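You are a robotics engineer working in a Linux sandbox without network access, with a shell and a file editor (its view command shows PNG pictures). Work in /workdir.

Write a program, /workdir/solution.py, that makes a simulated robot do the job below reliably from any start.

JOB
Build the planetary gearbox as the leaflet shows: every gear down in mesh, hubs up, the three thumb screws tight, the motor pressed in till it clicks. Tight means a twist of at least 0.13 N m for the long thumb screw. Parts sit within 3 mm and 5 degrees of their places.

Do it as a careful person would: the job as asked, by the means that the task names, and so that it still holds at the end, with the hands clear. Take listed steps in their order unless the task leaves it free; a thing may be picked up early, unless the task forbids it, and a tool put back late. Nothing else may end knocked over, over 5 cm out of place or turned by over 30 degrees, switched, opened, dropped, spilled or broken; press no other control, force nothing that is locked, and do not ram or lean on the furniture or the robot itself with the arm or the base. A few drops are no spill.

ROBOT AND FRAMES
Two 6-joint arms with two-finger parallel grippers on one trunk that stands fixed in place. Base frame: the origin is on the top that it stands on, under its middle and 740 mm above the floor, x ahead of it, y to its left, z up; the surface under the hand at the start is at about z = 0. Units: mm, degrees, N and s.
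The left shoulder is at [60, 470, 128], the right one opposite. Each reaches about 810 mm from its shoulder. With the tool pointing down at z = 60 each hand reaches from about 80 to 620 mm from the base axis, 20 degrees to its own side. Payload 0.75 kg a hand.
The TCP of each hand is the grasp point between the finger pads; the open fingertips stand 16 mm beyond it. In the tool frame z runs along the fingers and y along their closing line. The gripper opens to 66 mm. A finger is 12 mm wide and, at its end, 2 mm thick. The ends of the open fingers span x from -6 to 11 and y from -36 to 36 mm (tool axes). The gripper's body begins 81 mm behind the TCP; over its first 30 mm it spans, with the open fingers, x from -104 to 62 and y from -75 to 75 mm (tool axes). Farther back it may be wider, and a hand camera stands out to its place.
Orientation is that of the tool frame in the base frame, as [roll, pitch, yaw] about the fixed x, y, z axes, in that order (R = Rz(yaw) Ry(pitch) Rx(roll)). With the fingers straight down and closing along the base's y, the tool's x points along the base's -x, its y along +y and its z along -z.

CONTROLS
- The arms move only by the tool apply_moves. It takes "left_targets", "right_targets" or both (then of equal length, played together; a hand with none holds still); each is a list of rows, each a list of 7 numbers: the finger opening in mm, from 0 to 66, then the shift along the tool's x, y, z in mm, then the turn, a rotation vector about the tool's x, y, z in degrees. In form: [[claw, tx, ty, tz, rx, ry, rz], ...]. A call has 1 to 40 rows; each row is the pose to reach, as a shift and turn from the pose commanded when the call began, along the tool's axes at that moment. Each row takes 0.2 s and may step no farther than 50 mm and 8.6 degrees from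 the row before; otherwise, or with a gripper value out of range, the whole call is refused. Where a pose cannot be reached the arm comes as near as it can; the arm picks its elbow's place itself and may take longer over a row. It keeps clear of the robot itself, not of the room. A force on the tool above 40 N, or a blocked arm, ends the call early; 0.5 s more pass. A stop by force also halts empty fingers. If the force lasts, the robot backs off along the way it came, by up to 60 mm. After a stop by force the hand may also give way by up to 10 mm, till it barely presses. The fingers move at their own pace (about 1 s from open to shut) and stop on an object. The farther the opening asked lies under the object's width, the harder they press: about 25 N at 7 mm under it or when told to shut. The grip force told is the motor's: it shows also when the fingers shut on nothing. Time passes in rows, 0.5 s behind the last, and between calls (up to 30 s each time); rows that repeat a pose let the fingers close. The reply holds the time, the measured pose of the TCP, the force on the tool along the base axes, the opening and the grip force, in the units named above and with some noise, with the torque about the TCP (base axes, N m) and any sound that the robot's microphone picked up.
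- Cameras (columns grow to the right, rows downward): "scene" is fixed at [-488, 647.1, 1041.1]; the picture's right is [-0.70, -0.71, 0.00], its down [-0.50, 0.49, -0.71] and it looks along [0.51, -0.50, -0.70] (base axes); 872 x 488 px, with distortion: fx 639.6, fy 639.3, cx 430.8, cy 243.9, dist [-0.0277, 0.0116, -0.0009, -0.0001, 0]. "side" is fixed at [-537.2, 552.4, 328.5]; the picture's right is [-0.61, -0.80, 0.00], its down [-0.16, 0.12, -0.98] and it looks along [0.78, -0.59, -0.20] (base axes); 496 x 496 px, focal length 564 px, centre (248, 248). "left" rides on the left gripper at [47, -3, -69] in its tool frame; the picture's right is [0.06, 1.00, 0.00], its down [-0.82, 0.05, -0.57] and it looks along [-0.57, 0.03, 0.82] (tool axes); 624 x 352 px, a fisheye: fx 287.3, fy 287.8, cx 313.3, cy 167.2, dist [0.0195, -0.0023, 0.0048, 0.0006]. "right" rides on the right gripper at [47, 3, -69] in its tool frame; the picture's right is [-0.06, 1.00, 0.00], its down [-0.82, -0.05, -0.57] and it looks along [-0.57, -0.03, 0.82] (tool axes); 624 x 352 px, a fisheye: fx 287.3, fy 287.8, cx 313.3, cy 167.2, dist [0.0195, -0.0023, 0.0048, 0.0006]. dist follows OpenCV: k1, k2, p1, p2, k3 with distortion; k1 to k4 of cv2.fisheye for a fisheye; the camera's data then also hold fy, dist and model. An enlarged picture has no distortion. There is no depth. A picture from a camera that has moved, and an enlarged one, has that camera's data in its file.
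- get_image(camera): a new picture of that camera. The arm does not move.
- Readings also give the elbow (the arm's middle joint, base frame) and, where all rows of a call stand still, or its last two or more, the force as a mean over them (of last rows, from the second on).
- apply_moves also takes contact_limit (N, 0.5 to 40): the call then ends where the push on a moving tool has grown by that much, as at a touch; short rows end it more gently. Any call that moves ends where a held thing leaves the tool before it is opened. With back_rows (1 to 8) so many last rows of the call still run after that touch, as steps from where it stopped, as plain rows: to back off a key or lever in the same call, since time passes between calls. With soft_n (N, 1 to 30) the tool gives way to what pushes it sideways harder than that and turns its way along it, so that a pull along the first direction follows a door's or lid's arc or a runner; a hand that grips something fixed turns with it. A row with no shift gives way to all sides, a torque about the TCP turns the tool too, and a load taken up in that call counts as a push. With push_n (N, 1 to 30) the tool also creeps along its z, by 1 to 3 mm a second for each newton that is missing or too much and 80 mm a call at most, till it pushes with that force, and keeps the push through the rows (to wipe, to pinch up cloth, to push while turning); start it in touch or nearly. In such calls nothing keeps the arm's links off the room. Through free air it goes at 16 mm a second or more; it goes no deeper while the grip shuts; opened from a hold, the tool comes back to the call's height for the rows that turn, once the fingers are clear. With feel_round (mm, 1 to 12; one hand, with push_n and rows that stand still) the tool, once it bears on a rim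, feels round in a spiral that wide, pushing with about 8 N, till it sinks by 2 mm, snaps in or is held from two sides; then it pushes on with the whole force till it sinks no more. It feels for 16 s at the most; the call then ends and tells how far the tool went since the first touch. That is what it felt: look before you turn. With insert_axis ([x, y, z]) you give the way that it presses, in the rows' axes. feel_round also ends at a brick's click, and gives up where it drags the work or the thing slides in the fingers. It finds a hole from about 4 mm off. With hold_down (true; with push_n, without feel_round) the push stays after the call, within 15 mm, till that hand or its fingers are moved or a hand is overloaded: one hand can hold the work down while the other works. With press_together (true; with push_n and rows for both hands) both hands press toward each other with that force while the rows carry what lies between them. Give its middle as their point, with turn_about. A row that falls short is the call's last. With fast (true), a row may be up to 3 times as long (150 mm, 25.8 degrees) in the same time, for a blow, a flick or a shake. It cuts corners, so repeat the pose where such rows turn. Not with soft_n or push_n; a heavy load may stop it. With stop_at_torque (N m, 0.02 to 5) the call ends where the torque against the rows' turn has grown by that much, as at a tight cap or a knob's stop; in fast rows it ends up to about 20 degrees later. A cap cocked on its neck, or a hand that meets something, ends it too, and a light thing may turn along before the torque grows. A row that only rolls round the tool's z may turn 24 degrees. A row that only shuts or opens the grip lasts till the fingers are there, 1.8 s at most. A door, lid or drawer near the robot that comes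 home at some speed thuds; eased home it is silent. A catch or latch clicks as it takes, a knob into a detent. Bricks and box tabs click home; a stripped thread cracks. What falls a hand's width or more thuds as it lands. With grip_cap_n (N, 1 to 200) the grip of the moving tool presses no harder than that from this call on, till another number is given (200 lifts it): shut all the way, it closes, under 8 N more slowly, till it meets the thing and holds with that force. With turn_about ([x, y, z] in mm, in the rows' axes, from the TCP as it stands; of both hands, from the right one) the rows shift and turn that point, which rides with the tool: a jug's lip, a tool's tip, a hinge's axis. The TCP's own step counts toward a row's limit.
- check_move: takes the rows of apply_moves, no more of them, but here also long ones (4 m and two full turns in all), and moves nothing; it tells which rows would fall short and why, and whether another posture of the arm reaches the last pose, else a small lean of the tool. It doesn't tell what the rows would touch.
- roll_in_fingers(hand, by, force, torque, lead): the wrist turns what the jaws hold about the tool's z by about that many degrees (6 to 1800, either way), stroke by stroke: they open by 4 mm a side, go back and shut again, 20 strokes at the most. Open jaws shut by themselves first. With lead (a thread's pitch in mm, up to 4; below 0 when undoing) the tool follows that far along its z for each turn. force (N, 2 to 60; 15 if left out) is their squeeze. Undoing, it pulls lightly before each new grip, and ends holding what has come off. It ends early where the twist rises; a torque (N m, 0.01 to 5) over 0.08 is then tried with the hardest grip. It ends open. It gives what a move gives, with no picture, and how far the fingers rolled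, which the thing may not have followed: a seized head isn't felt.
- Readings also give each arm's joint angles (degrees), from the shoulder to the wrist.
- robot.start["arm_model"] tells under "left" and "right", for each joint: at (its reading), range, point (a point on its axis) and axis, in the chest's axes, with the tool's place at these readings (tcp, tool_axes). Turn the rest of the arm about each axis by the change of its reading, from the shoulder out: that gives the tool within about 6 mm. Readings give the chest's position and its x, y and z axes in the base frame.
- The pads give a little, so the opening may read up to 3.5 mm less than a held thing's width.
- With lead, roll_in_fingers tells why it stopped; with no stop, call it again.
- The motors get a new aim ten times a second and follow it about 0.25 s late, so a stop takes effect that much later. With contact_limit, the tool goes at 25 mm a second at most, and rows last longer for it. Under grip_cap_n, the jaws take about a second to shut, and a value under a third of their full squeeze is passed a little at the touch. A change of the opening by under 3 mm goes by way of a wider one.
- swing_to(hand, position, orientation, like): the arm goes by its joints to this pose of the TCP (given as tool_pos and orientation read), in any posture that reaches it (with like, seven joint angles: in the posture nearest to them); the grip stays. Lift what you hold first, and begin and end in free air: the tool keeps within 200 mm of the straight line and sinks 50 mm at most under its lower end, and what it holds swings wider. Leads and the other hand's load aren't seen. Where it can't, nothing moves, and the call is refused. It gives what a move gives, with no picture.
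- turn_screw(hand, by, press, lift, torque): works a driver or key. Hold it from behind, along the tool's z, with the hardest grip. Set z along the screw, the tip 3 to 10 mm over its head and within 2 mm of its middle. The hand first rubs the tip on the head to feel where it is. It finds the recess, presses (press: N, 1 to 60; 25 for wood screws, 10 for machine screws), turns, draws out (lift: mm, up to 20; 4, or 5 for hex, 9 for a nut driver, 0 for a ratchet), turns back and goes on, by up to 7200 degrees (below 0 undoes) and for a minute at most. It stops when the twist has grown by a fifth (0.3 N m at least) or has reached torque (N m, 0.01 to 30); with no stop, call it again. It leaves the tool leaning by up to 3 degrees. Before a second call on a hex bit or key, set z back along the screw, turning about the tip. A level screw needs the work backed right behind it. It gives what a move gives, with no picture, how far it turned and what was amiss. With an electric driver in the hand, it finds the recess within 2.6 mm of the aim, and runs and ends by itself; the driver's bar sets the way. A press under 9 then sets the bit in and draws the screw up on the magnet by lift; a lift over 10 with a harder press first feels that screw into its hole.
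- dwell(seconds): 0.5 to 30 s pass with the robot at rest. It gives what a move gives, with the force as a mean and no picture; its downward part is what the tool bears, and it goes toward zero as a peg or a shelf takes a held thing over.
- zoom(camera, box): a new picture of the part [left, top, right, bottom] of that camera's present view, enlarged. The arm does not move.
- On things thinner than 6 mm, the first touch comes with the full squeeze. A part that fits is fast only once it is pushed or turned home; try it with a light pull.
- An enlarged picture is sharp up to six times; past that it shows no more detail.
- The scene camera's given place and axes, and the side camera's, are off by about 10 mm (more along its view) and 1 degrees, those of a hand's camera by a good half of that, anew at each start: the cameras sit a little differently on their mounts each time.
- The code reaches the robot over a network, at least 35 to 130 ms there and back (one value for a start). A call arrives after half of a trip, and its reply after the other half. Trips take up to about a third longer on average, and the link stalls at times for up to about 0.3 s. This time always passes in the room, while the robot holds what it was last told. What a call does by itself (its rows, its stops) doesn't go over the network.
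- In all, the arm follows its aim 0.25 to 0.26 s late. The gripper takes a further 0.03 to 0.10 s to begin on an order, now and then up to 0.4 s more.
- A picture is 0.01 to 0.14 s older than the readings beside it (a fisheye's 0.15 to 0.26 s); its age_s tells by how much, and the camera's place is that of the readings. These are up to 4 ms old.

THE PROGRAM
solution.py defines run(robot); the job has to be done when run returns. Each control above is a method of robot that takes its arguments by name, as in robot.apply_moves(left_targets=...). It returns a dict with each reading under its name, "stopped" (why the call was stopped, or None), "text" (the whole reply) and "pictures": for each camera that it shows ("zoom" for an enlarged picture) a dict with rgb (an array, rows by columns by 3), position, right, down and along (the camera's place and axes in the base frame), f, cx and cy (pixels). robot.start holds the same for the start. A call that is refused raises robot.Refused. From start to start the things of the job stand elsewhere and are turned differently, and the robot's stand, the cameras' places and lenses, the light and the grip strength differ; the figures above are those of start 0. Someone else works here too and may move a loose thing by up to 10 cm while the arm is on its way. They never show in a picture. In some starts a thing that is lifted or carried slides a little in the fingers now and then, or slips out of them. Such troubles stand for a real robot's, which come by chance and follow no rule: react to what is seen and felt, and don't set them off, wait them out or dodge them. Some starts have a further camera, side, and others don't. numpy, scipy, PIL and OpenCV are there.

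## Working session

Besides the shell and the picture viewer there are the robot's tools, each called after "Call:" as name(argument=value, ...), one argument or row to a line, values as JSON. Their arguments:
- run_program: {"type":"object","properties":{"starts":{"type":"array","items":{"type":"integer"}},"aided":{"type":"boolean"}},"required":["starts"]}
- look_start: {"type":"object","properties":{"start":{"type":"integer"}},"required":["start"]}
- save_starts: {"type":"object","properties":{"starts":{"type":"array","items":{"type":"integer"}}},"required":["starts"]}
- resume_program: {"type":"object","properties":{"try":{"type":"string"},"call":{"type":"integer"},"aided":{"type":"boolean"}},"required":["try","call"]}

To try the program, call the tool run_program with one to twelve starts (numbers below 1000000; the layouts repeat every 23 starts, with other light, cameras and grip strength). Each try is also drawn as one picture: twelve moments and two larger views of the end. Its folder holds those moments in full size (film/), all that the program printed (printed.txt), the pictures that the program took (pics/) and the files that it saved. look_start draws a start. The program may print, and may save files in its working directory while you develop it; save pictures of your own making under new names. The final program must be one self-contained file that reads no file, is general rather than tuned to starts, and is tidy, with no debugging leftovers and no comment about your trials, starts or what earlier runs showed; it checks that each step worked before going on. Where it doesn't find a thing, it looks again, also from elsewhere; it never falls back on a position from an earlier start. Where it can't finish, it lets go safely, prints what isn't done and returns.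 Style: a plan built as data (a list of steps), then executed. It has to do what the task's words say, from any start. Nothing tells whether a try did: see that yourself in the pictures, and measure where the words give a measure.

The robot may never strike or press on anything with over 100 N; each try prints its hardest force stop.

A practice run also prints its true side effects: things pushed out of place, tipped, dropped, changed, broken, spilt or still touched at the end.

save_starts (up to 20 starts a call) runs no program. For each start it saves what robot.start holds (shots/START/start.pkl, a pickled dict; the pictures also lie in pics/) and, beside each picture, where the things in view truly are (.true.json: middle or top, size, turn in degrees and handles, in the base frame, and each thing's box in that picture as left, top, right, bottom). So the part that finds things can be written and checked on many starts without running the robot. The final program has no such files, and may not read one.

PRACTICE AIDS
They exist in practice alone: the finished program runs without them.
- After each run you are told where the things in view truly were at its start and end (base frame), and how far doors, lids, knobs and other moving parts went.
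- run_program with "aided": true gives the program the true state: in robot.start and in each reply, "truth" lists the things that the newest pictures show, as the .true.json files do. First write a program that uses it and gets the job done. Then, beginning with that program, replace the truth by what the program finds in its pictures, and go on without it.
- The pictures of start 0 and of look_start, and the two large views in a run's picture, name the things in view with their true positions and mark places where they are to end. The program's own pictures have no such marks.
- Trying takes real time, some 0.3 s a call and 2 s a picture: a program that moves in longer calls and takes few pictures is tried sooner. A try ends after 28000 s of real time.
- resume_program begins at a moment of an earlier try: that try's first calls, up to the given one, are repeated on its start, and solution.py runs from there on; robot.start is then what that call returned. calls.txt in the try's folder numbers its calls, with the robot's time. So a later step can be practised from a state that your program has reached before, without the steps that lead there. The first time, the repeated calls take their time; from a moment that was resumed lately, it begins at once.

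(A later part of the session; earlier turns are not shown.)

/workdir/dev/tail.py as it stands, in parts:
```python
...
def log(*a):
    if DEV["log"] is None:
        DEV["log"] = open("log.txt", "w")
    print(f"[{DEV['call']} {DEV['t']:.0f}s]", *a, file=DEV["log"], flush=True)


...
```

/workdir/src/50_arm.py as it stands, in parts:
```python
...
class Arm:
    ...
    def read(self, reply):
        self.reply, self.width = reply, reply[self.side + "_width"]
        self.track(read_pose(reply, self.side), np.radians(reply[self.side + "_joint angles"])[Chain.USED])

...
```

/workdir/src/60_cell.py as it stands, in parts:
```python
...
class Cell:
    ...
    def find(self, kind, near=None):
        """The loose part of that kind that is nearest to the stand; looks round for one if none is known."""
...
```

```bash
cd /workdir; sed -n '/=====/,$p' runs/012_start1/log.txt | grep -v "fit \|travel" | cut -c1-170 | head -120
```

```text
[64 121s] ===== 0 the bearing into the stand
[69 131s]   resight [ 70.82 141.57   9.67] yaw -0.0 tilt [-0.   -0.37]
[70 134s]   arrive   miss [0.12 0.12 0.39] turn [-0.1  -0.02 -0.03] F [-0.48 -0.41  2.13]
[71 134s]   resight [ 70.7  141.46   9.57] yaw -0.0 tilt [ 0.05 -0.32]
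[72 136s]   arrive   miss [-0.33 -0.1   0.13] turn [ 0.02  0.06 -0.15] F [ 0.29 -0.62  2.09]
[73 138s]   grip (19,) width 26.6 force 22.6 tips [ 70.7  141.54  12.99] F [0.43 0.25 5.06]
[75 140s]   inspect width 26.6 tips in part [0.05 0.03 3.64] [ -2.53  -0.04 -19.64] yaw 15.1 tilt [ 0.03 -0.26]
[77 144s]   inspect width 26.6 tips in part [ 0.04 -0.01  3.66] [ -2.52   0.01 -19.66] yaw 15.1 tilt [ 0.06 -0.28]
[79 147s]   arrive   miss [ 0.39 -0.09 -0.09] turn [ 0.07  0.   -0.01] F [ 0.24 -0.47  1.67]
[80 150s]   arrive   miss [-0.66  0.27 -0.2 ] turn [-0.05 -0.09  0.09] F [ 0.2  -0.09  1.85]
[81 152s]   arrive   miss [ 0.59  0.39 -0.3 ] turn [-0.03  0.02 -0.01] F [-0.15 -0.48  1.61]
[82 154s]   arrive   miss [ 0.34 -0.32 -0.3 ] turn [-0.04 -0.09 -0.01] F [ 0.13 -0.61  1.83]
[82 154s]   offset bearing [ 0.39 -0.27  5.7 ] tilt 0.1 turn 0.0
[83 157s]   sink 8.2 tips [159.45   5.08  40.15] F [ 0.05  1.61 10.67]
[84 157s]   inspect width 26.7 tips in part [0.05 0.   3.56] [ -2.53  -0.04 -19.56] yaw 15.0 tilt [-0.48 -0.21]
[85 157s]   offset bearing [ 0.27 -0.29  0.31] tilt 0.5 turn 0.0
[86 159s]   grip (36,) width 35.7 force 0.1 tips [159.47   5.12  40.46] F [-0.65  2.54 -0.55]
[89 161s]   offset bearing [ 0.19 -0.13  0.15] tilt 0.1 turn 0.0
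[89 161s] ===== 1 the blue carrier into the bearing
[93 168s]   resight [ 89.54 330.71   9.4 ] yaw 0.5 tilt [-0.07 -0.06]
[94 171s]   arrive   miss [-0.71  0.25  0.94] turn [-0.23 -0.   -0.16] F [-0.33  0.04  2.27]
[95 171s]   resight [ 89.65 330.81   9.37] yaw 0.5 tilt [-0.05 -0.1 ]
[96 174s]   arrive   miss [ 0.6  -0.29 -0.07] turn [0.11 0.12 0.32] F [-0.02 -0.1   2.69]
[97 175s]   grip (48.8,) width 56.9 force 18.4 tips [ 90.36 330.29  36.09] F [ 0.53 -0.14  4.72]
[99 177s]   inspect width 56.9 tips in part [ 0.9  -0.92 26.69] [ -3.65   0.03 -42.7 ] yaw 44.5 tilt [-0.2  -0.22]
[101 183s]   inspect width 56.5 tips in part [ 1.02 -0.93 27.24] [ -3.69  -0.03 -43.25] yaw 44.8 tilt [-0.24 -0.33]
[103 186s]   arrive   miss [-1.53 -0.12 -1.68] turn [ 0.17 -0.06 -0.15] F [ 0.32 -0.07  1.72]
[104 188s]   arrive   miss [ 0.67  0.45 -0.6 ] turn [0.05 0.13 0.05] F [ 0.1  -0.66  1.54]
[105 191s]   arrive   miss [ 0.46 -0.16  0.1 ] turn [ 0.07 -0.08  0.16] F [-0.07 -0.19  1.54]
[106 193s]   arrive   miss [-1.12 -0.01 -0.03] turn [-0.13 -0.1  -0.05] F [ 0.24 -0.65  1.59]
[107 196s]   arrive   miss [ 0.33  0.04 -0.  ] turn [0.06 0.03 0.05] F [0.04 0.08 1.5 ]
[107 196s]   offset blue carrier [ 0.31  0.11 29.  ] tilt 0.1 turn 0.1
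[108 200s]   sink 31.5 tips [161.31   4.98  46.21] F [-0.62  0.49 11.31]
[109 200s]   inspect width 56.5 tips in part [ 0.96 -0.9  27.35] [ -3.55  -0.03 -43.36] yaw 45.0 tilt [-0.4  -0.41]
[110 200s]   offset blue carrier [ 0.63 -0.45  0.33] tilt 0.1 turn 0.1
[111 202s]   grip (65.8,) width 66.0 force 0.2 tips [161.38   4.6   43.57] F [-0.1  -0.5   3.34]
[113 204s]   offset blue carrier [ 0.6  -0.19  0.17] tilt 0.3 turn -3.5
[113 204s] ===== 2 the lower ring gear onto the stand
[117 209s]   resight [218.05 173.72  10.08] yaw 0.5 tilt [-0.07 -0.03]
[118 212s]   arrive   miss [ 0.63 -0.25  0.95] turn [-0.19 -0.12  0.  ] F [ 0.17 -0.59  2.07]
[119 212s]   resight [218.26 173.89  10.28] yaw 0.5 tilt [-0.08 -0.04]
[120 215s]   arrive   miss [ 0.48 -0.11  0.75] turn [ 0.13  0.06 -0.02] F [ 0.33 -0.45  1.96]
[121 217s]   arrive   miss [-0.69  0.27 -0.61] turn [-0.2  -0.11  0.26] F [ 0.44 -0.23  2.63]
[122 219s]   grip (-0.5,) width 7.3 force 22.8 tips [236.22 208.03  28.91] F [-0.51  1.41  1.22]
[124 220s]   inspect width 7.2 tips in part [18.33 33.68 18.9 ] [ -3.79 -38.4  -34.74] yaw 26.5 tilt [-0.33 -0.11]
[126 226s]   inspect width 7.2 tips in part [18.31 33.66 18.91] [ -3.7  -38.36 -34.79] yaw 26.7 tilt [-0.19  0.02]
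[128 228s]   arrive   miss [ 1.06  0.59 -1.17] turn [ 0.2  -0.02 -0.07] F [-0.19  0.32  1.6 ]
[129 231s]   arrive   miss [-1.93 -0.72  0.58] turn [-0.18  0.12 -0.07] F [ 0.21 -0.67  1.69]
[130 233s]   arrive   miss [1.4  0.65 0.21] turn [ 0.06 -0.05 -0.06] F [-0.12 -0.52  2.23]
[131 236s]   arrive   miss [-1.39  0.02 -0.69] turn [0.04 0.07 0.04] F [ 0.34 -0.23  1.57]
[132 238s]   arrive   miss [ 1.21 -0.39  0.2 ] turn [-0.02 -0.01  0.14] F [ 0.08 -0.46  1.91]
[133 240s]   arrive   miss [-0.45 -0.12  0.98] turn [-0.16 -0.03 -0.16] F [ 0.6  -0.46  1.99]
[134 243s]   arrive   miss [ 0.24 -0.21 -0.6 ] turn [-0.02 -0.02  0.14] F [ 0.12 -0.68  1.86]
[134 243s]   offset ring gear [ 0.36 -0.22  5.11] tilt 0.0 turn 0.1
[135 245s]   sink 7.6 tips [183.1   36.    50.68] F [-0.61  1.86  7.98]
[136 245s]   inspect width 7.2 tips in part [18.35 33.76 18.81] [ -3.68 -38.74 -34.12] yaw 26.8 tilt [-0.9  0.5]
[137 245s]   offset ring gear [ 0.43 -0.2   1.04] tilt 0.7 turn -0.0
[138 247s]   grip (16.5,) width 16.1 force 0.0 tips [183.01  35.95  51.12] F [-0.18  2.16  0.06]
[140 250s]   offset ring gear [0.37 0.23 0.87] tilt 0.2 turn 0.2
[140 250s] ===== 3 planet gear 1 onto the blue carrier
[145 260s]   resight [ 120.27 -130.56    9.7 ] yaw 15.5 tilt [-0.26 -0.91]
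[146 263s]   arrive   miss [ 0.65 -0.45  0.92] turn [ 0.15  0.01 -0.03] F [-0.27  0.6   2.32]
[147 263s]   resight [ 120.19 -130.84    9.67] yaw 17.0 tilt [-0.16 -0.37]
[148 266s]   arrive   miss [-0.93  0.07 -0.41] turn [ 0.02 -0.21  0.28] F [0.18 0.58 2.03]
[149 269s]   arrive   miss [0.97 0.11 0.43] turn [-0.06  0.09 -0.11] F [0.33 0.52 2.26]
[150 271s]   arrive   miss [-0.53  0.23 -0.27] turn [ 0.03  0.12 -0.21] F [0.04 0.45 2.23]
[151 272s]   grip (5.9,) width 13.9 force 18.1 tips [ 119.92 -130.88   19.26] F [0.18 0.39 5.05]
[153 274s]   inspect width 13.9 tips in part [-0.29 -0.05  9.9 ] [ -2.25   0.09 -25.9 ] yaw 0.5 tilt [0.18 0.24]
[155 279s]   inspect width 13.9 tips in part [-0.22 -0.04  9.68] [ -2.3    0.03 -25.68] yaw 0.3 tilt [-0.06  0.1 ]
[157 282s]   arrive   miss [-0.48 -0.32  0.11] turn [-0.07 -0.15  0.11] F [0.04 0.79 2.08]
[158 284s]   arrive   miss [ 0.56 -0.65 -1.75] turn [-0.02  0.16  0.19] F [-0.4  -1.16  1.5 ]
[159 287s]   arrive   miss [-0.47  0.84  0.9 ] turn [ 0.01 -0.13 -0.51] F [-0.14  0.32  2.08]
[160 289s]   arrive   miss [ 0.26 -0.41 -0.47] turn [-0.24  0.2   0.08] F [-0.71 -2.4   1.03]
[160 289s]   offset planet gear [-0.14 -0.52 17.43] tilt 0.3 turn 0.1
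[161 292s]   sink 19.9 tips [153.1   27.34  61.42] F [-0.43  0.64  6.04]
[162 292s]   inspect width 13.9 tips in part [-0.19 -0.01  9.61] [ -2.33  -0.02 -25.61] yaw 0.3 tilt [-0.21  0.12]
[163 292s]   offset planet gear [0.1  0.02 0.41] tilt 0.2 turn 0.1
[164 295s]   grip (22.9,) width 22.9 force 0.0 tips [153.16  27.    61.66] F [-0.6  -3.19 -0.83]
[167 297s]   offset planet gear [ 0.22 -0.15  0.74] tilt 0.7 turn -1.8
[167 297s] ===== 4 planet gear 2 onto the blue carrier
[171 302s]   resight [  60.83 -131.64    9.73] yaw -14.4 tilt [ 0.13 -0.57]
[172 305s]   arrive   miss [0.46 1.13 1.56] turn [ 0.12 -0.16 -0.07] F [-0.35  0.25  2.13]
[173 308s]   arrive   miss [ 0.14  0.34 -0.42] turn [ 0.37  0.1  -0.08] F [0.06 0.25 2.33]
[174 308s]   resight [  60.48 -131.65    9.52] yaw -12.9 tilt [-0.01 -0.21]
[175 311s]   arrive   miss [-0.75 -0.47 -0.11] turn [0.01 0.03 0.25] F [-0.05  0.5   1.9 ]
[176 314s]   arrive   miss [ 1.41 -0.04 -0.34] turn [ 0.05 -0.16 -0.15] F [-0.25  0.72  2.2 ]
[177 316s]   arrive   miss [-1.25 -0.51  0.28] turn [-0.09  0.01  0.16] F [0.19 0.27 2.36]
[178 317s]   grip (5.9,) width 13.9 force 18.6 tips [  58.56 -132.55   18.94] F [ 0.13 -0.89  3.34]
[180 319s]   inspect width 13.9 tips in part [-2.51 -1.49 10.48] [  0.66  -0.06 -26.41] yaw -31.3 tilt [ 0.54 -1.21]
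[182 323s]   inspect width 13.9 tips in part [-2.5  -1.47 10.4 ] [  0.69  -0.09 -26.31] yaw -31.3 tilt [ 0.65 -1.51]
[184 326s]   arrive   miss [-0.05 -1.2  -1.47] turn [-0.33 -0.05  0.14] F [-0.04 -0.36  1.61]
[185 329s]   arrive   miss [0.69 0.71 1.07] turn [ 0.02  0.16 -0.27] F [0.25 0.38 2.16]
[186 331s]   arrive   miss [-0.23  0.64  1.11] turn [ 0.01 -0.16  0.21] F [0.08 0.65 2.41]
[187 334s]   arrive   miss [ 0.28  0.03 -0.35] turn [ 0.12  0.18 -0.21] F [-0.1   0.15  1.92]
[187 334s]   offset planet gear [ 0.2  -0.2  17.55] tilt 0.2 turn -0.2
[188 337s]   sink 20.0 tips [141.76 -13.95  61.14] F [-0.37  0.4   7.  ]
[189 337s]   inspect width 13.9 tips in part [-2.45 -1.46 10.23] [  0.77  -0.04 -26.1 ] yaw -31.1 tilt [ 1.1  -2.08]
[190 337s]   offset planet gear [ 0.49 -0.31 -0.56] tilt 0.7 turn -0.2
[191 340s]   grip (22.9,) width 22.9 force 0.1 tips [141.79 -13.94  61.37] F [-0.13 -1.27 -0.49]
[194 342s]   offset planet gear [ 0.43 -0.08  0.26] tilt 0.9 turn -0.5
[194 342s] ===== 5 planet gear 3 onto the blue carrier
[198 347s]   resight [ 121.2  -190.54    9.94] yaw -7.3 tilt [ 0.1  -0.52]
[199 350s]   arrive   miss [1.39 0.11 0.44] turn [ 0.15 -0.07  0.09] F [0.18 0.38 2.64]
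[200 353s]   arrive   miss [-1.76 -0.33 -1.03] turn [ 0.01  0.12 -0.02] F [-0.12 -0.23  1.98]
[201 356s]   arrive   miss [1.63 0.58 1.44] turn [ 0.16 -0.17  0.29] F [-0.05  0.37  2.38]
[202 359s]   arrive   miss [-1.2  -0.11 -0.64] turn [ 0.12  0.03 -0.12] F [0.32 0.42 2.3 ]
[203 359s]   resight [ 120.97 -190.54    9.81] yaw -6.0 tilt [-0.04 -0.14]
[204 362s]   arrive   miss [0.75 0.27 0.01] turn [-0.14  0.    0.13] F [0.33 0.79 2.25]
[205 363s]   grip (5.9,) width 13.7 force 17.6 tips [ 122.15 -190.8    19.7 ] F [0.16 0.56 4.78]
[207 365s]   inspect width 13.7 tips in part [0.91 0.14 9.84] [ -3.5    0.12 -25.84] yaw -15.0 tilt [0.01 0.52]
[209 370s]   inspect width 13.7 tips in part [1.   0.17 9.58] [ -3.57   0.1  -25.57] yaw -15.0 tilt [-0.11  0.38]
[211 373s]   arrive   miss [-1.32 -0.17 -0.68] turn [-0.02  0.06 -0.14] F [0.08 0.58 1.96]
[212 375s]   arrive   miss [ 0.49 -0.36  0.22] turn [-0.01  0.05 -0.03] F [-0.18  0.31  2.06]
[213 378s]   arrive   miss [-0.88 -0.17  0.  ] turn [-0.02 -0.05 -0.03] F [0.11 0.69 2.14]
[214 380s]   arrive   miss [-0.36 -0.74 -1.06] turn [-0.4   0.25  0.08] F [0.67 0.79 2.11]
[215 382s]   arrive   miss [-0.46 -0.11  0.31] turn [ 0.38  0.03 -0.31] F [-0.09  0.48  2.26]
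[215 382s]   offset planet gear [-0.32  0.25 18.22] tilt 0.4 turn -0.3
[216 386s]   sink 20.7 tips [185.35  -0.    60.59] F [0.64 0.72 5.59]
[217 386s]   inspect width 13.7 tips in part [1.16 0.29 9.36] [ -4.11   0.01 -25.3 ] yaw -14.7 tilt [-0.71  2.43]
[218 386s]   offset planet gear [ 0.37  0.92 -0.2 ] tilt 1.9 turn 0.2
```

```bash
cd /workdir; sed -n '/=====/,$p' runs/012_start0/log.txt | cut -c1-170 | head -56; echo; sed -n '/===== 3/,$p' runs/012_start7/log.txt | cut -c1-170 | head -40
```

```text
[63 118s] ===== 0 the bearing into the stand
[64 122s]   travel right to [ 200. -320.  205.] yaw 0 miss [-1.22 -1.5  -1.01]
[67 128s]   travel left to [ 78.8  138.25  40.83] yaw -14 miss [-0.14  0.6   0.56]
[68 128s]       fit bearing: 0.62 n424 paint 1.0 d [-0.46 -0.93 -0.69] [0.67 0.15 0.03] chi 1.3 f1634 0.1s
[68 128s]   resight [ 78.36 137.63  10.17] yaw 1.5 tilt [ 0.02 -0.27]
[69 131s]   arrive   miss [ 0.43  0.2  -0.09] turn [ 0.09 -0.06  0.09] F [-0.06 -0.12  2.37]
[70 131s]       fit bearing: 0.63 n424 paint 1.0 d [ 0.07 -0.05 -0.16] [0.15 0.07 0.01] chi 0.4 f1636 0.1s
[70 131s]   resight [ 78.4  137.61  10.07] yaw 1.5 tilt [ 0.1  -0.23]
[71 134s]   arrive   miss [-0.33 -0.08  0.8 ] turn [-0.42 -0.02 -0.07] F [ 0.06 -0.21  2.49]
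[72 136s]   arrive   miss [-0.18 -0.24 -0.07] turn [0.13 0.01 0.22] F [ 0.02 -0.91  2.03]
[73 138s]   grip (19,) width 26.8 force 24.9 tips [ 78.13 137.73  12.03] F [-0.34  0.74  4.04]
[75 140s]       fit bearing: 0.60 n359 paint 1.0 d [-0.06  0.12 -0.25] [0.05 0.15 0.  ] chi 0.5 f1639 0.1s
[75 140s]   inspect width 26.8 tips in part [-0.18  0.02  2.16] [ -2.31   0.04 -18.16] yaw 14.9 tilt [ 0.04 -0.3 ]
[76 145s]   travel left to [196.85  -6.42  51.21] yaw -5 miss [-0.99  2.2  -3.28]
[77 145s]       fit bearing: 0.60 n359 paint 1.0 d [ 0.04 -0.   -0.13] [0.06 0.02 0.  ] chi 0.3 f1637 0.1s
[77 145s]   inspect width 26.8 tips in part [-0.2   0.02  2.25] [ -2.29   0.04 -18.25] yaw 14.9 tilt [ 0.09 -0.28]
[78 145s]       fit stand: 0.56 n419 paint 1.0 d [-0.02 -0.34 -0.47] [-0.02 -0.16 -0.07] chi 1.6 f540 0.1s
[79 148s]   arrive   miss [ 0.35 -0.43 -0.8 ] turn [-0.01 -0.13 -0.07] F [ 0.32 -0.34  2.3 ]
[80 150s]   arrive   miss [-0.    0.29 -0.15] turn [-0.15  0.2   0.13] F [-0.03 -0.81  2.06]
[80 150s]   offset bearing [-0.03  0.28  5.85] tilt 0.2 turn 0.0
[81 153s]   sink 8.4 tips [196.84  -6.56  40.79] F [ 0.17 -0.91 14.16]
[82 153s]       fit bearing: 0.61 n330 paint 1.0 d [-0.    0.01 -0.02] [0.01 0.05 0.  ] chi 0.1 f1637 0.1s
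[82 153s]   inspect width 26.8 tips in part [-0.21  0.01  2.27] [ -2.29   0.05 -18.27] yaw 14.9 tilt [ 0.11 -0.22]
[83 153s]       fit stand: 0.60 n392 paint 1.0 d [-0.13  0.13 -0.06] [ 0.07 -0.1  -0.05] chi 1.2 f501 0.0s
[83 153s]   offset bearing [ 0.33 -0.25  1.91] tilt 0.5 turn 0.0
[84 155s]   travel left to [196.54  -6.22  51.32] yaw -5 miss [-0.41  1.46 -1.57]
[85 155s]       fit bearing: 0.60 n359 paint 1.0 d [ 0.02  0.   -0.04] [ 0.03 -0.03  0.  ] chi 0.1 f1637 0.1s
[85 155s]   inspect width 26.8 tips in part [-0.22  0.01  2.3 ] [ -2.27   0.05 -18.3 ] yaw 14.8 tilt [ 0.14 -0.23]
[86 155s]       fit stand: 0.54 n427 paint 1.0 d [ 0.06 -0.2  -0.01] [-0.04 -0.07 -0.03] chi 0.7 f544 0.0s
[87 158s]   arrive   miss [-0.44 -0.05 -0.4 ] turn [-0.07  0.05 -0.15] F [ 0.12 -0.17  2.09]
[88 160s]   arrive   miss [ 0.07 -0.01  0.15] turn [ 0.1  -0.07  0.04] F [ 0.19 -0.34  1.67]
[88 160s]   offset bearing [ 0.07 -0.    6.15] tilt 0.1 turn 0.0
[89 163s]   sink 8.7 tips [196.82  -6.69  40.73] F [-0.51  0.39 12.23]
[90 163s]       fit bearing: 0.61 n331 paint 1.0 d [-0.01 -0.    0.02] [-0.02  0.03 -0.  ] chi 0.1 f1637 0.1s
[90 163s]   inspect width 26.8 tips in part [-0.22  0.01  2.29] [ -2.28   0.05 -18.29] yaw 14.8 tilt [ 0.13 -0.2 ]
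[91 163s]       fit stand: 0.60 n397 paint 1.0 d [ 0.21 -0.05 -0.08] [ 0.   -0.09 -0.  ] chi 0.6 f499 0.0s
[91 163s]   offset bearing [ 0.44 -0.19  1.77] tilt 0.2 turn 0.0
[92 165s]   travel left to [196.51  -6.22  51.33] yaw -5 miss [-0.83  2.16 -1.96]
[93 165s]       fit bearing: 0.60 n359 paint 1.0 d [ 0.03  0.   -0.04] [ 0.02 -0.05  0.  ] chi 0.1 f1637 0.1s
[93 165s]   inspect width 26.8 tips in part [-0.23  0.01  2.31] [ -2.27   0.06 -18.31] yaw 14.8 tilt [ 0.15 -0.23]
[94 165s]       fit stand: 0.57 n423 paint 1.0 d [-0.37 -0.16  0.24] [-0.03  0.02 -0.03] chi 1.1 f546 0.0s
[95 168s]   arrive   miss [ 0.71  0.9  -0.03] turn [ 0.24 -0.02 -0.06] F [ 0.13 -0.92  1.88]
[96 170s]   arrive   miss [-0.12  0.34 -0.59] turn [0.06 0.12 0.04] F [0.1  0.73 1.75]
[96 170s]   offset bearing [-0.16  0.33  5.41] tilt 0.1 turn 0.0
[97 172s]   sink 7.9 tips [196.5   -6.55  40.6 ] F [ 0.5   0.36 13.48]
[98 172s]       fit bearing: 0.61 n330 paint 1.0 d [-0.04  0.03  0.1 ] [-0.02  0.03  0.  ] chi 0.2 f1639 0.1s
[98 172s]   inspect width 26.8 tips in part [-0.22 -0.01  2.25] [ -2.28   0.07 -18.25] yaw 14.8 tilt [ 0.13 -0.21]
[99 172s]       fit stand: 0.60 n391 paint 1.0 d [ 0.03  0.21 -0.12] [ 0.08 -0.07  0.  ] chi 0.9 f501 0.0s
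[99 172s]   offset bearing [ 0.05 -0.33  1.81] tilt 0.2 turn 0.0
[100 174s]   travel left to [196.49  -6.21  51.3 ] yaw -5 miss [-0.42  0.72 -0.82]
[101 174s]       fit bearing: 0.60 n359 paint 1.0 d [ 0.02 -0.02 -0.07] [ 0.01 -0.03 -0.  ] chi 0.2 f1637 0.1s
[101 174s]   inspect width 26.8 tips in part [-0.22  0.01  2.3 ] [ -2.27   0.05 -18.3 ] yaw 14.8 tilt [ 0.14 -0.22]
[102 174s]       fit stand: 0.56 n428 paint 1.0 d [-0.01 -0.32  0.02] [-0.03 -0.02  0.01] chi 0.8 f547 0.0s
[103 178s]   arrive   miss [-0.81  0.27  0.46] turn [-0.09 -0.03 -0.08] F [ 0.15 -0.68  1.96]
[104 180s]   arrive   miss [ 0.41 -0.55  0.75] turn [-0.11 -0.13 -0.08] F [-0.18 -1.18  2.26]
[105 182s]   arrive   miss [0.27 0.05 0.05] turn [0.03 0.06 0.31] F [ 0.06 -0.94  1.92]

[132 225s] ===== 3 planet gear 1 onto the blue carrier
[133 231s]   travel left to [200. 320. 205.] yaw 0 miss [-1.44  0.6  -1.66]
[136 236s]   travel right to [  69.36 -186.82   52.02] yaw 5 miss [-0.78 -0.77 -0.08]
[137 236s]       fit planet gear: 0.36 n427 paint 1.0 d [-0.4  -0.38 -1.72] [-0.02 -1.29  0.22] chi 2.5 f1632 0.4s
[137 236s]   resight [  68.66 -187.37   10.97] yaw -9.6 tilt [ 0.19 -0.18]
[138 239s]   arrive   miss [-0.37  0.22  0.72] turn [ 0.11 -0.13 -0.19] F [0.36 0.23 2.22]
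[139 239s]       fit planet gear: 0.32 n412 paint 1.0 d [-0.33 -0.16 -0.25] [-0.34  0.27  1.67] chi 1.4 f1634 0.3s
[139 239s]   resight [  68.33 -187.47   10.78] yaw -8.0 tilt [ 0.   -0.03]
[140 242s]   arrive   miss [-0.09 -0.4   0.2 ] turn [-0.06  0.07  0.32] F [0.12 0.47 2.15]
[141 243s]   grip (5.9,) width 13.7 force 25.3 tips [  68.54 -187.91   20.78] F [0.33 0.75 3.96]
[143 245s]       fit planet gear: 0.31 n221 paint 0.6 d [ 0.71 -0.22 -1.  ] [ 0.18 -0.81 -1.64] chi 2.0 f1636 0.2s
[144 245s]       fit planet gear: 0.33 n223 paint 0.6 d [ 0.87 -0.18 -1.59] [ 0.18 -0.49 -1.69] chi 0.7 f1636 0.4s
[144 245s]   inspect width 13.7 tips in part [-0.47 -0.2  11.57] [ -1.89   0.05 -27.56] yaw -16.6 tilt [ 0.12 -0.5 ]
[145 251s]   travel right to [116.07  13.32  87.11] yaw 3 miss [ 0.02 -0.61 -1.97]
[146 251s]       fit planet gear: 0.34 n223 paint 0.5 d [-0.13 -0.2   0.58] [-0.41 -0.43 -0.26] chi 1.4 f1637 0.2s
[147 251s]       fit planet gear: 0.35 n223 paint 0.5 d [-0.02  0.05  0.44] [ 0.4  -0.6   0.94] chi 0.3 f1637 0.3s
[147 251s]   TROUBLE in inspect : the planet gear is not in the fingers
[147 251s] Traceback (most recent call last):
  File "solution.py", line 1474, in run
    act(cell, what)
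    ~~~^^^^^^^^^^^^
  File "solution.py", line 1290, in fit_part
    self.insert(arm, seat)
    ~~~~~~~~~~~^^^^^^^^^^^
  File "solution.py", line 1267, in insert
    self.inspect(arm)
    ~~~~~~~~~~~~^^^^^
  File "solution.py", line 1412, in call
    out = plain(self, *a, **k)
  File "solution.py", line 1224, in inspect
    raise Trouble(f"the {part.kind.name} is not in the fingers")
<run_path>.Trouble: the planet gear is not in the fingers
```

```bash
cd /workdir; sed -n '/===== 6/,$p' runs/012_start1/log.txt | grep -v "fit \|travel\|arrive\|resight" | cut -c1-150; python3 - <<'E'
import re,collections,numpy as np,glob
d=collections.defaultdict(list)
for f in glob.glob('/workdir/runs/012*/log.txt'):
    t=open(f).read(); t=t[t.find('====='):]
    for m in re.finditer(r'fit (.*?): (\S+) n(\d+) paint (\S+).*chi (\S+)',t): d[m[1]].append([float(m[i]) for i in (2,3,4,5)])
for k,v in d.items(): v=np.array(v); print(k,len(v),'score',np.percentile(v[:,0],[0,10,50,90]).round(2),'n',np.percentile(v[:,1],[0,50]),'paint',np.percentile(v[:,2],[0,10]),'chi',np.percentile(v[:,3],[50,90,100]))
E
```

```text
[222 390s] ===== 6 the green carrier between the planets
[233 413s]   grip (48.8,) width 56.2 force 22.5 tips [ 90.66 231.1   28.92] F [-0.07  0.01  4.6 ]
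[235 414s]   inspect width 56.2 tips in part [-0.1   0.02 18.86] [ -2.38   0.04 -34.86] yaw 29.8 tilt [-0.01 -0.07]
[237 420s]   inspect width 56.2 tips in part [-0.08  0.04 18.81] [ -2.4   -0.01 -34.81] yaw 29.8 tilt [-0.04 -0.02]
[239 423s]   offset green carrier [-0.01  0.18 10.63] tilt 0.3 turn 0.1
[240 426s]   sink 13.1 tips [161.07   4.38  70.48] F [ 0.4  -1.   10.27]
[241 426s]   inspect width 56.2 tips in part [-0.05  0.03 18.78] [ -2.43  -0.01 -34.78] yaw 29.8 tilt [-0.06  0.01]
[242 426s]   offset green carrier [ 0.08 -0.19  0.13] tilt 0.3 turn 0.1
[243 428s]   grip (65.8,) width 66.0 force 0.1 tips [161.14   4.53  70.56] F [ 0.17 -0.3   0.19]
[245 431s]   offset green carrier [-0.14 -0.18  0.31] tilt 0.2 turn 0.2
[245 431s] ===== 7 the upper ring gear onto the lower
[254 447s]   grip (-0.5,) width 7.3 force 22.9 tips [236.85 342.58  30.67] F [ 0.86 -0.31  3.76]
[256 449s]   inspect width 7.3 tips in part [19.44 32.88 20.37] [ -3.01 -38.23 -36.29] yaw 29.7 tilt [-0.26 -0.19]
[258 456s]   inspect width 7.3 tips in part [19.44 32.88 20.35] [ -3.13 -38.19 -36.36] yaw 29.6 tilt [-0.07 -0.16]
[264 468s]   offset ring gear [-0.    0.24  6.47] tilt 0.2 turn 0.1
[265 470s]   sink 9.0 tips [185.11  34.13  77.25] F [ 0.06  0.53 11.88]
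[266 470s]   inspect width 7.3 tips in part [19.41 32.92 20.31] [ -3.36 -38.25 -36.25] yaw 29.2 tilt [-0.16 -0.08]
[267 470s]   offset ring gear [ 0.12 -0.36  0.59] tilt 0.1 turn -0.3
[268 472s]   grip (16.5,) width 16.3 force 0.1 tips [185.01  34.35  77.34] F [-0.56  1.56 -0.68]
[270 475s]   offset ring gear [ 0.22 -0.27  0.69] tilt 0.1 turn -0.3
[270 475s] ===== 8 planet gear 4 onto the green carrier
[280 495s]   grip (5.9,) width 13.9 force 20.1 tips [  62.3  -191.34   18.64] F [-0.06 -0.85  4.45]
[282 497s]   inspect width 13.9 tips in part [ 0.8  -0.05  9.25] [ -3.34   0.02 -25.24] yaw 1.6 tilt [-0.04  0.26]
[284 503s]   inspect width 13.9 tips in part [ 0.87 -0.05  9.07] [ -3.42  -0.   -25.06] yaw 1.6 tilt [-0.17  0.32]
[291 518s]   offset planet gear [-0.25  0.43 18.24] tilt 0.1 turn -0.0
[292 521s]   sink 20.7 tips [160.34  30.13  85.56] F [0.55 4.69 9.15]
[293 521s]   inspect width 13.9 tips in part [0.89 0.01 8.9 ] [ -3.43  -0.15 -24.89] yaw 1.6 tilt [-0.74  0.3 ]
[294 521s]   offset planet gear [ 0.42  0.59 -0.2 ] tilt 0.3 turn 0.1
[295 524s]   grip (22.9,) width 22.9 force 0.0 tips [160.32  29.74  85.2 ] F [-0.45 -1.15  0.18]
[298 526s]   offset planet gear [0.14 0.15 0.62] tilt 0.9 turn 0.9
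[298 526s] ===== 9 planet gear 5 onto the green carrier
[307 542s]   grip (5.9,) width 13.8 force 17.8 tips [ 121.91 -250.55   19.3 ] F [-0.67 -0.4   3.32]
[309 544s]   inspect width 13.8 tips in part [-0.17 -0.09  9.65] [ -2.4    0.09 -25.65] yaw 0.1 tilt [-0.    0.47]
[311 549s]   inspect width 13.9 tips in part [-0.12 -0.02  9.5 ] [ -2.42   0.02 -25.5 ] yaw 0.0 tilt [-0.04  0.28]
[316 560s]   offset planet gear [ 0.39 -0.29 17.95] tilt 0.2 turn -0.4
[317 563s]   sink 20.4 tips [140.09  -7.2   85.66] F [-0.92  0.06 11.01]
[318 563s]   inspect width 13.9 tips in part [-0.2  -0.02  9.4 ] [ -2.16   0.02 -25.39] yaw 0.4 tilt [-0.01 -0.87]
[319 563s]   offset planet gear [ 0.3   0.97 -0.06] tilt 0.7 turn 0.2
[320 566s]   grip (22.9,) width 22.9 force 0.0 tips [139.75  -7.45  86.03] F [-0.17 -2.55 -0.52]
[323 568s]   offset planet gear [0.87 0.59 0.21] tilt 0.9 turn -1.0
[323 568s] ===== 10 planet gear 6 onto the green carrier
[333 586s]   grip (5.9,) width 13.9 force 18.0 tips [  62.02 -251.49   19.94] F [-0.08 -0.91  4.46]
[335 588s]   inspect width 13.9 tips in part [ 0.09 -0.12 10.54] [ -2.65   0.21 -26.53] yaw 0.7 tilt [0.52 0.35]
[337 594s]   inspect width 13.9 tips in part [ 0.23 -0.07 10.23] [ -2.78   0.1  -26.23] yaw 0.4 tilt [0.14 0.24]
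[340 599s]   offset planet gear [ 0.1   0.04 18.39] tilt 0.0 turn -0.3
[341 603s]   sink 20.9 tips [183.02  -4.98  86.86] F [0.83 1.04 7.41]
[342 603s]   inspect width 13.9 tips in part [ 0.37 -0.05 10.1 ] [ -3.13   0.04 -26.08] yaw 0.0 tilt [-0.04  1.48]
[343 603s]   offset planet gear [ 0.25  0.38 -0.15] tilt 1.0 turn -1.0
[344 606s]   grip (22.9,) width 22.9 force 0.0 tips [182.77  -5.12  86.75] F [-0.1  -0.91 -0.32]
[347 608s]   offset planet gear [-0.34  0.58  0.13] tilt 0.7 turn -3.0
[347 608s] ===== 11 the sun gear between the planets
[357 629s]   grip (5.9,) width 13.9 force 16.6 tips [133.3  142.25  29.52] F [0.08 0.06 5.19]
[359 630s]   inspect width 13.9 tips in part [ 0.46 -0.09 19.56] [ -2.92  -0.07 -35.56] yaw 17.0 tilt [-0.09 -0.13]
[361 635s]   inspect width 13.9 tips in part [ 0.51 -0.09 19.41] [ -2.95  -0.09 -35.42] yaw 17.0 tilt [-0.15 -0.16]
[366 646s]   offset sun gear [ 0.35  0.08 11.81] tilt 0.2 turn -0.3
[367 648s]   sink 14.3 tips [161.91   4.42  95.75] F [ 0.53 -2.37 11.52]
[368 648s]   inspect width 13.9 tips in part [ 0.08 -0.17 20.05] [ -3.09   0.31 -36.04] yaw 17.1 tilt [0.87 1.12]
[369 648s]   offset sun gear [-0.27 -0.49 -0.7 ] tilt 1.6 turn -0.2
[370 651s]   grip (22.9,) width 22.9 force 0.1 tips [161.71   4.54  96.03] F [-0.2   1.24 -0.75]
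[373 654s]   offset sun gear [-0.01 -0.33  0.28] tilt 0.1 turn -2.0
[373 654s] ===== 12 the lid onto the ring gears
[383 675s]   grip (39.7,) width 47.7 force 22.6 tips [ 225.2  -165.29   46.63] F [-0.03 -0.85  4.4 ]
[385 676s]   inspect width 47.7 tips in part [-0.1   0.03 36.43] [ -2.41   0.11 -52.43] yaw -0.0 tilt [0.22 0.03]
[387 682s]   inspect width 47.7 tips in part [-0.11  0.04 36.39] [ -2.43   0.1  -52.39] yaw -0.0 tilt [0.23 0.06]
[395 699s]   offset lid [-0.63 -0.44  6.24] tilt 0.2 turn 0.3
[396 701s]   sink 8.7 tips [160.18   5.21 118.31] F [0.3  0.84 8.84]
[397 701s]   inspect width 47.7 tips in part [-0.1   0.03 36.38] [ -2.51   0.11 -52.38] yaw -0.0 tilt [0.22 0.17]
[398 701s]   offset lid [-0.18  0.41  0.22] tilt 0.1 turn 0.4
[399 704s]   grip (56.7,) width 56.7 force 0.0 tips [160.5    5.31 118.33] F [-0.55 -3.62 -1.47]
[401 706s]   offset lid [0.   0.34 0.51] tilt 0.1 turn 0.2
bearing 23 score [0.6  0.6  0.68 0.74] n [318. 359.] paint [1. 1.] chi [0.3 0.9 1.3]
stand 56 score [0.54 0.6  0.74 0.84] n [140.  190.5] paint [1. 1.] chi [1.45 3.1  5.1 ]
blue carrier 48 score [0.   0.   0.55 0.68] n [  0.  177.5] paint [1. 1.] chi [1.1  4.56 6.7 ]
ring gear 63 score [0.6  0.63 0.72 0.78] n [ 28. 390.] paint [0.8 1. ] chi [1.   2.54 8.  ]
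planet gear 42 score [0.31 0.34 0.38 0.43] n [134. 237.] paint [0.5 1. ] chi [1.55 2.48 3.7 ]
green carrier 24 score [0.   0.11 0.58 0.66] n [  0.  261.5] paint [1. 1.] chi [0.75 6.18 7.7 ]
sun gear 6 score [0.32 0.34 0.4  0.46] n [260. 354.] paint [1. 1.] chi [1.25 3.25 3.6 ]
lid 6 score [0.59 0.6  0.6  0.62] n [824. 854.] paint [1. 1.] chi [0.55 0.65 0.7 ]
```

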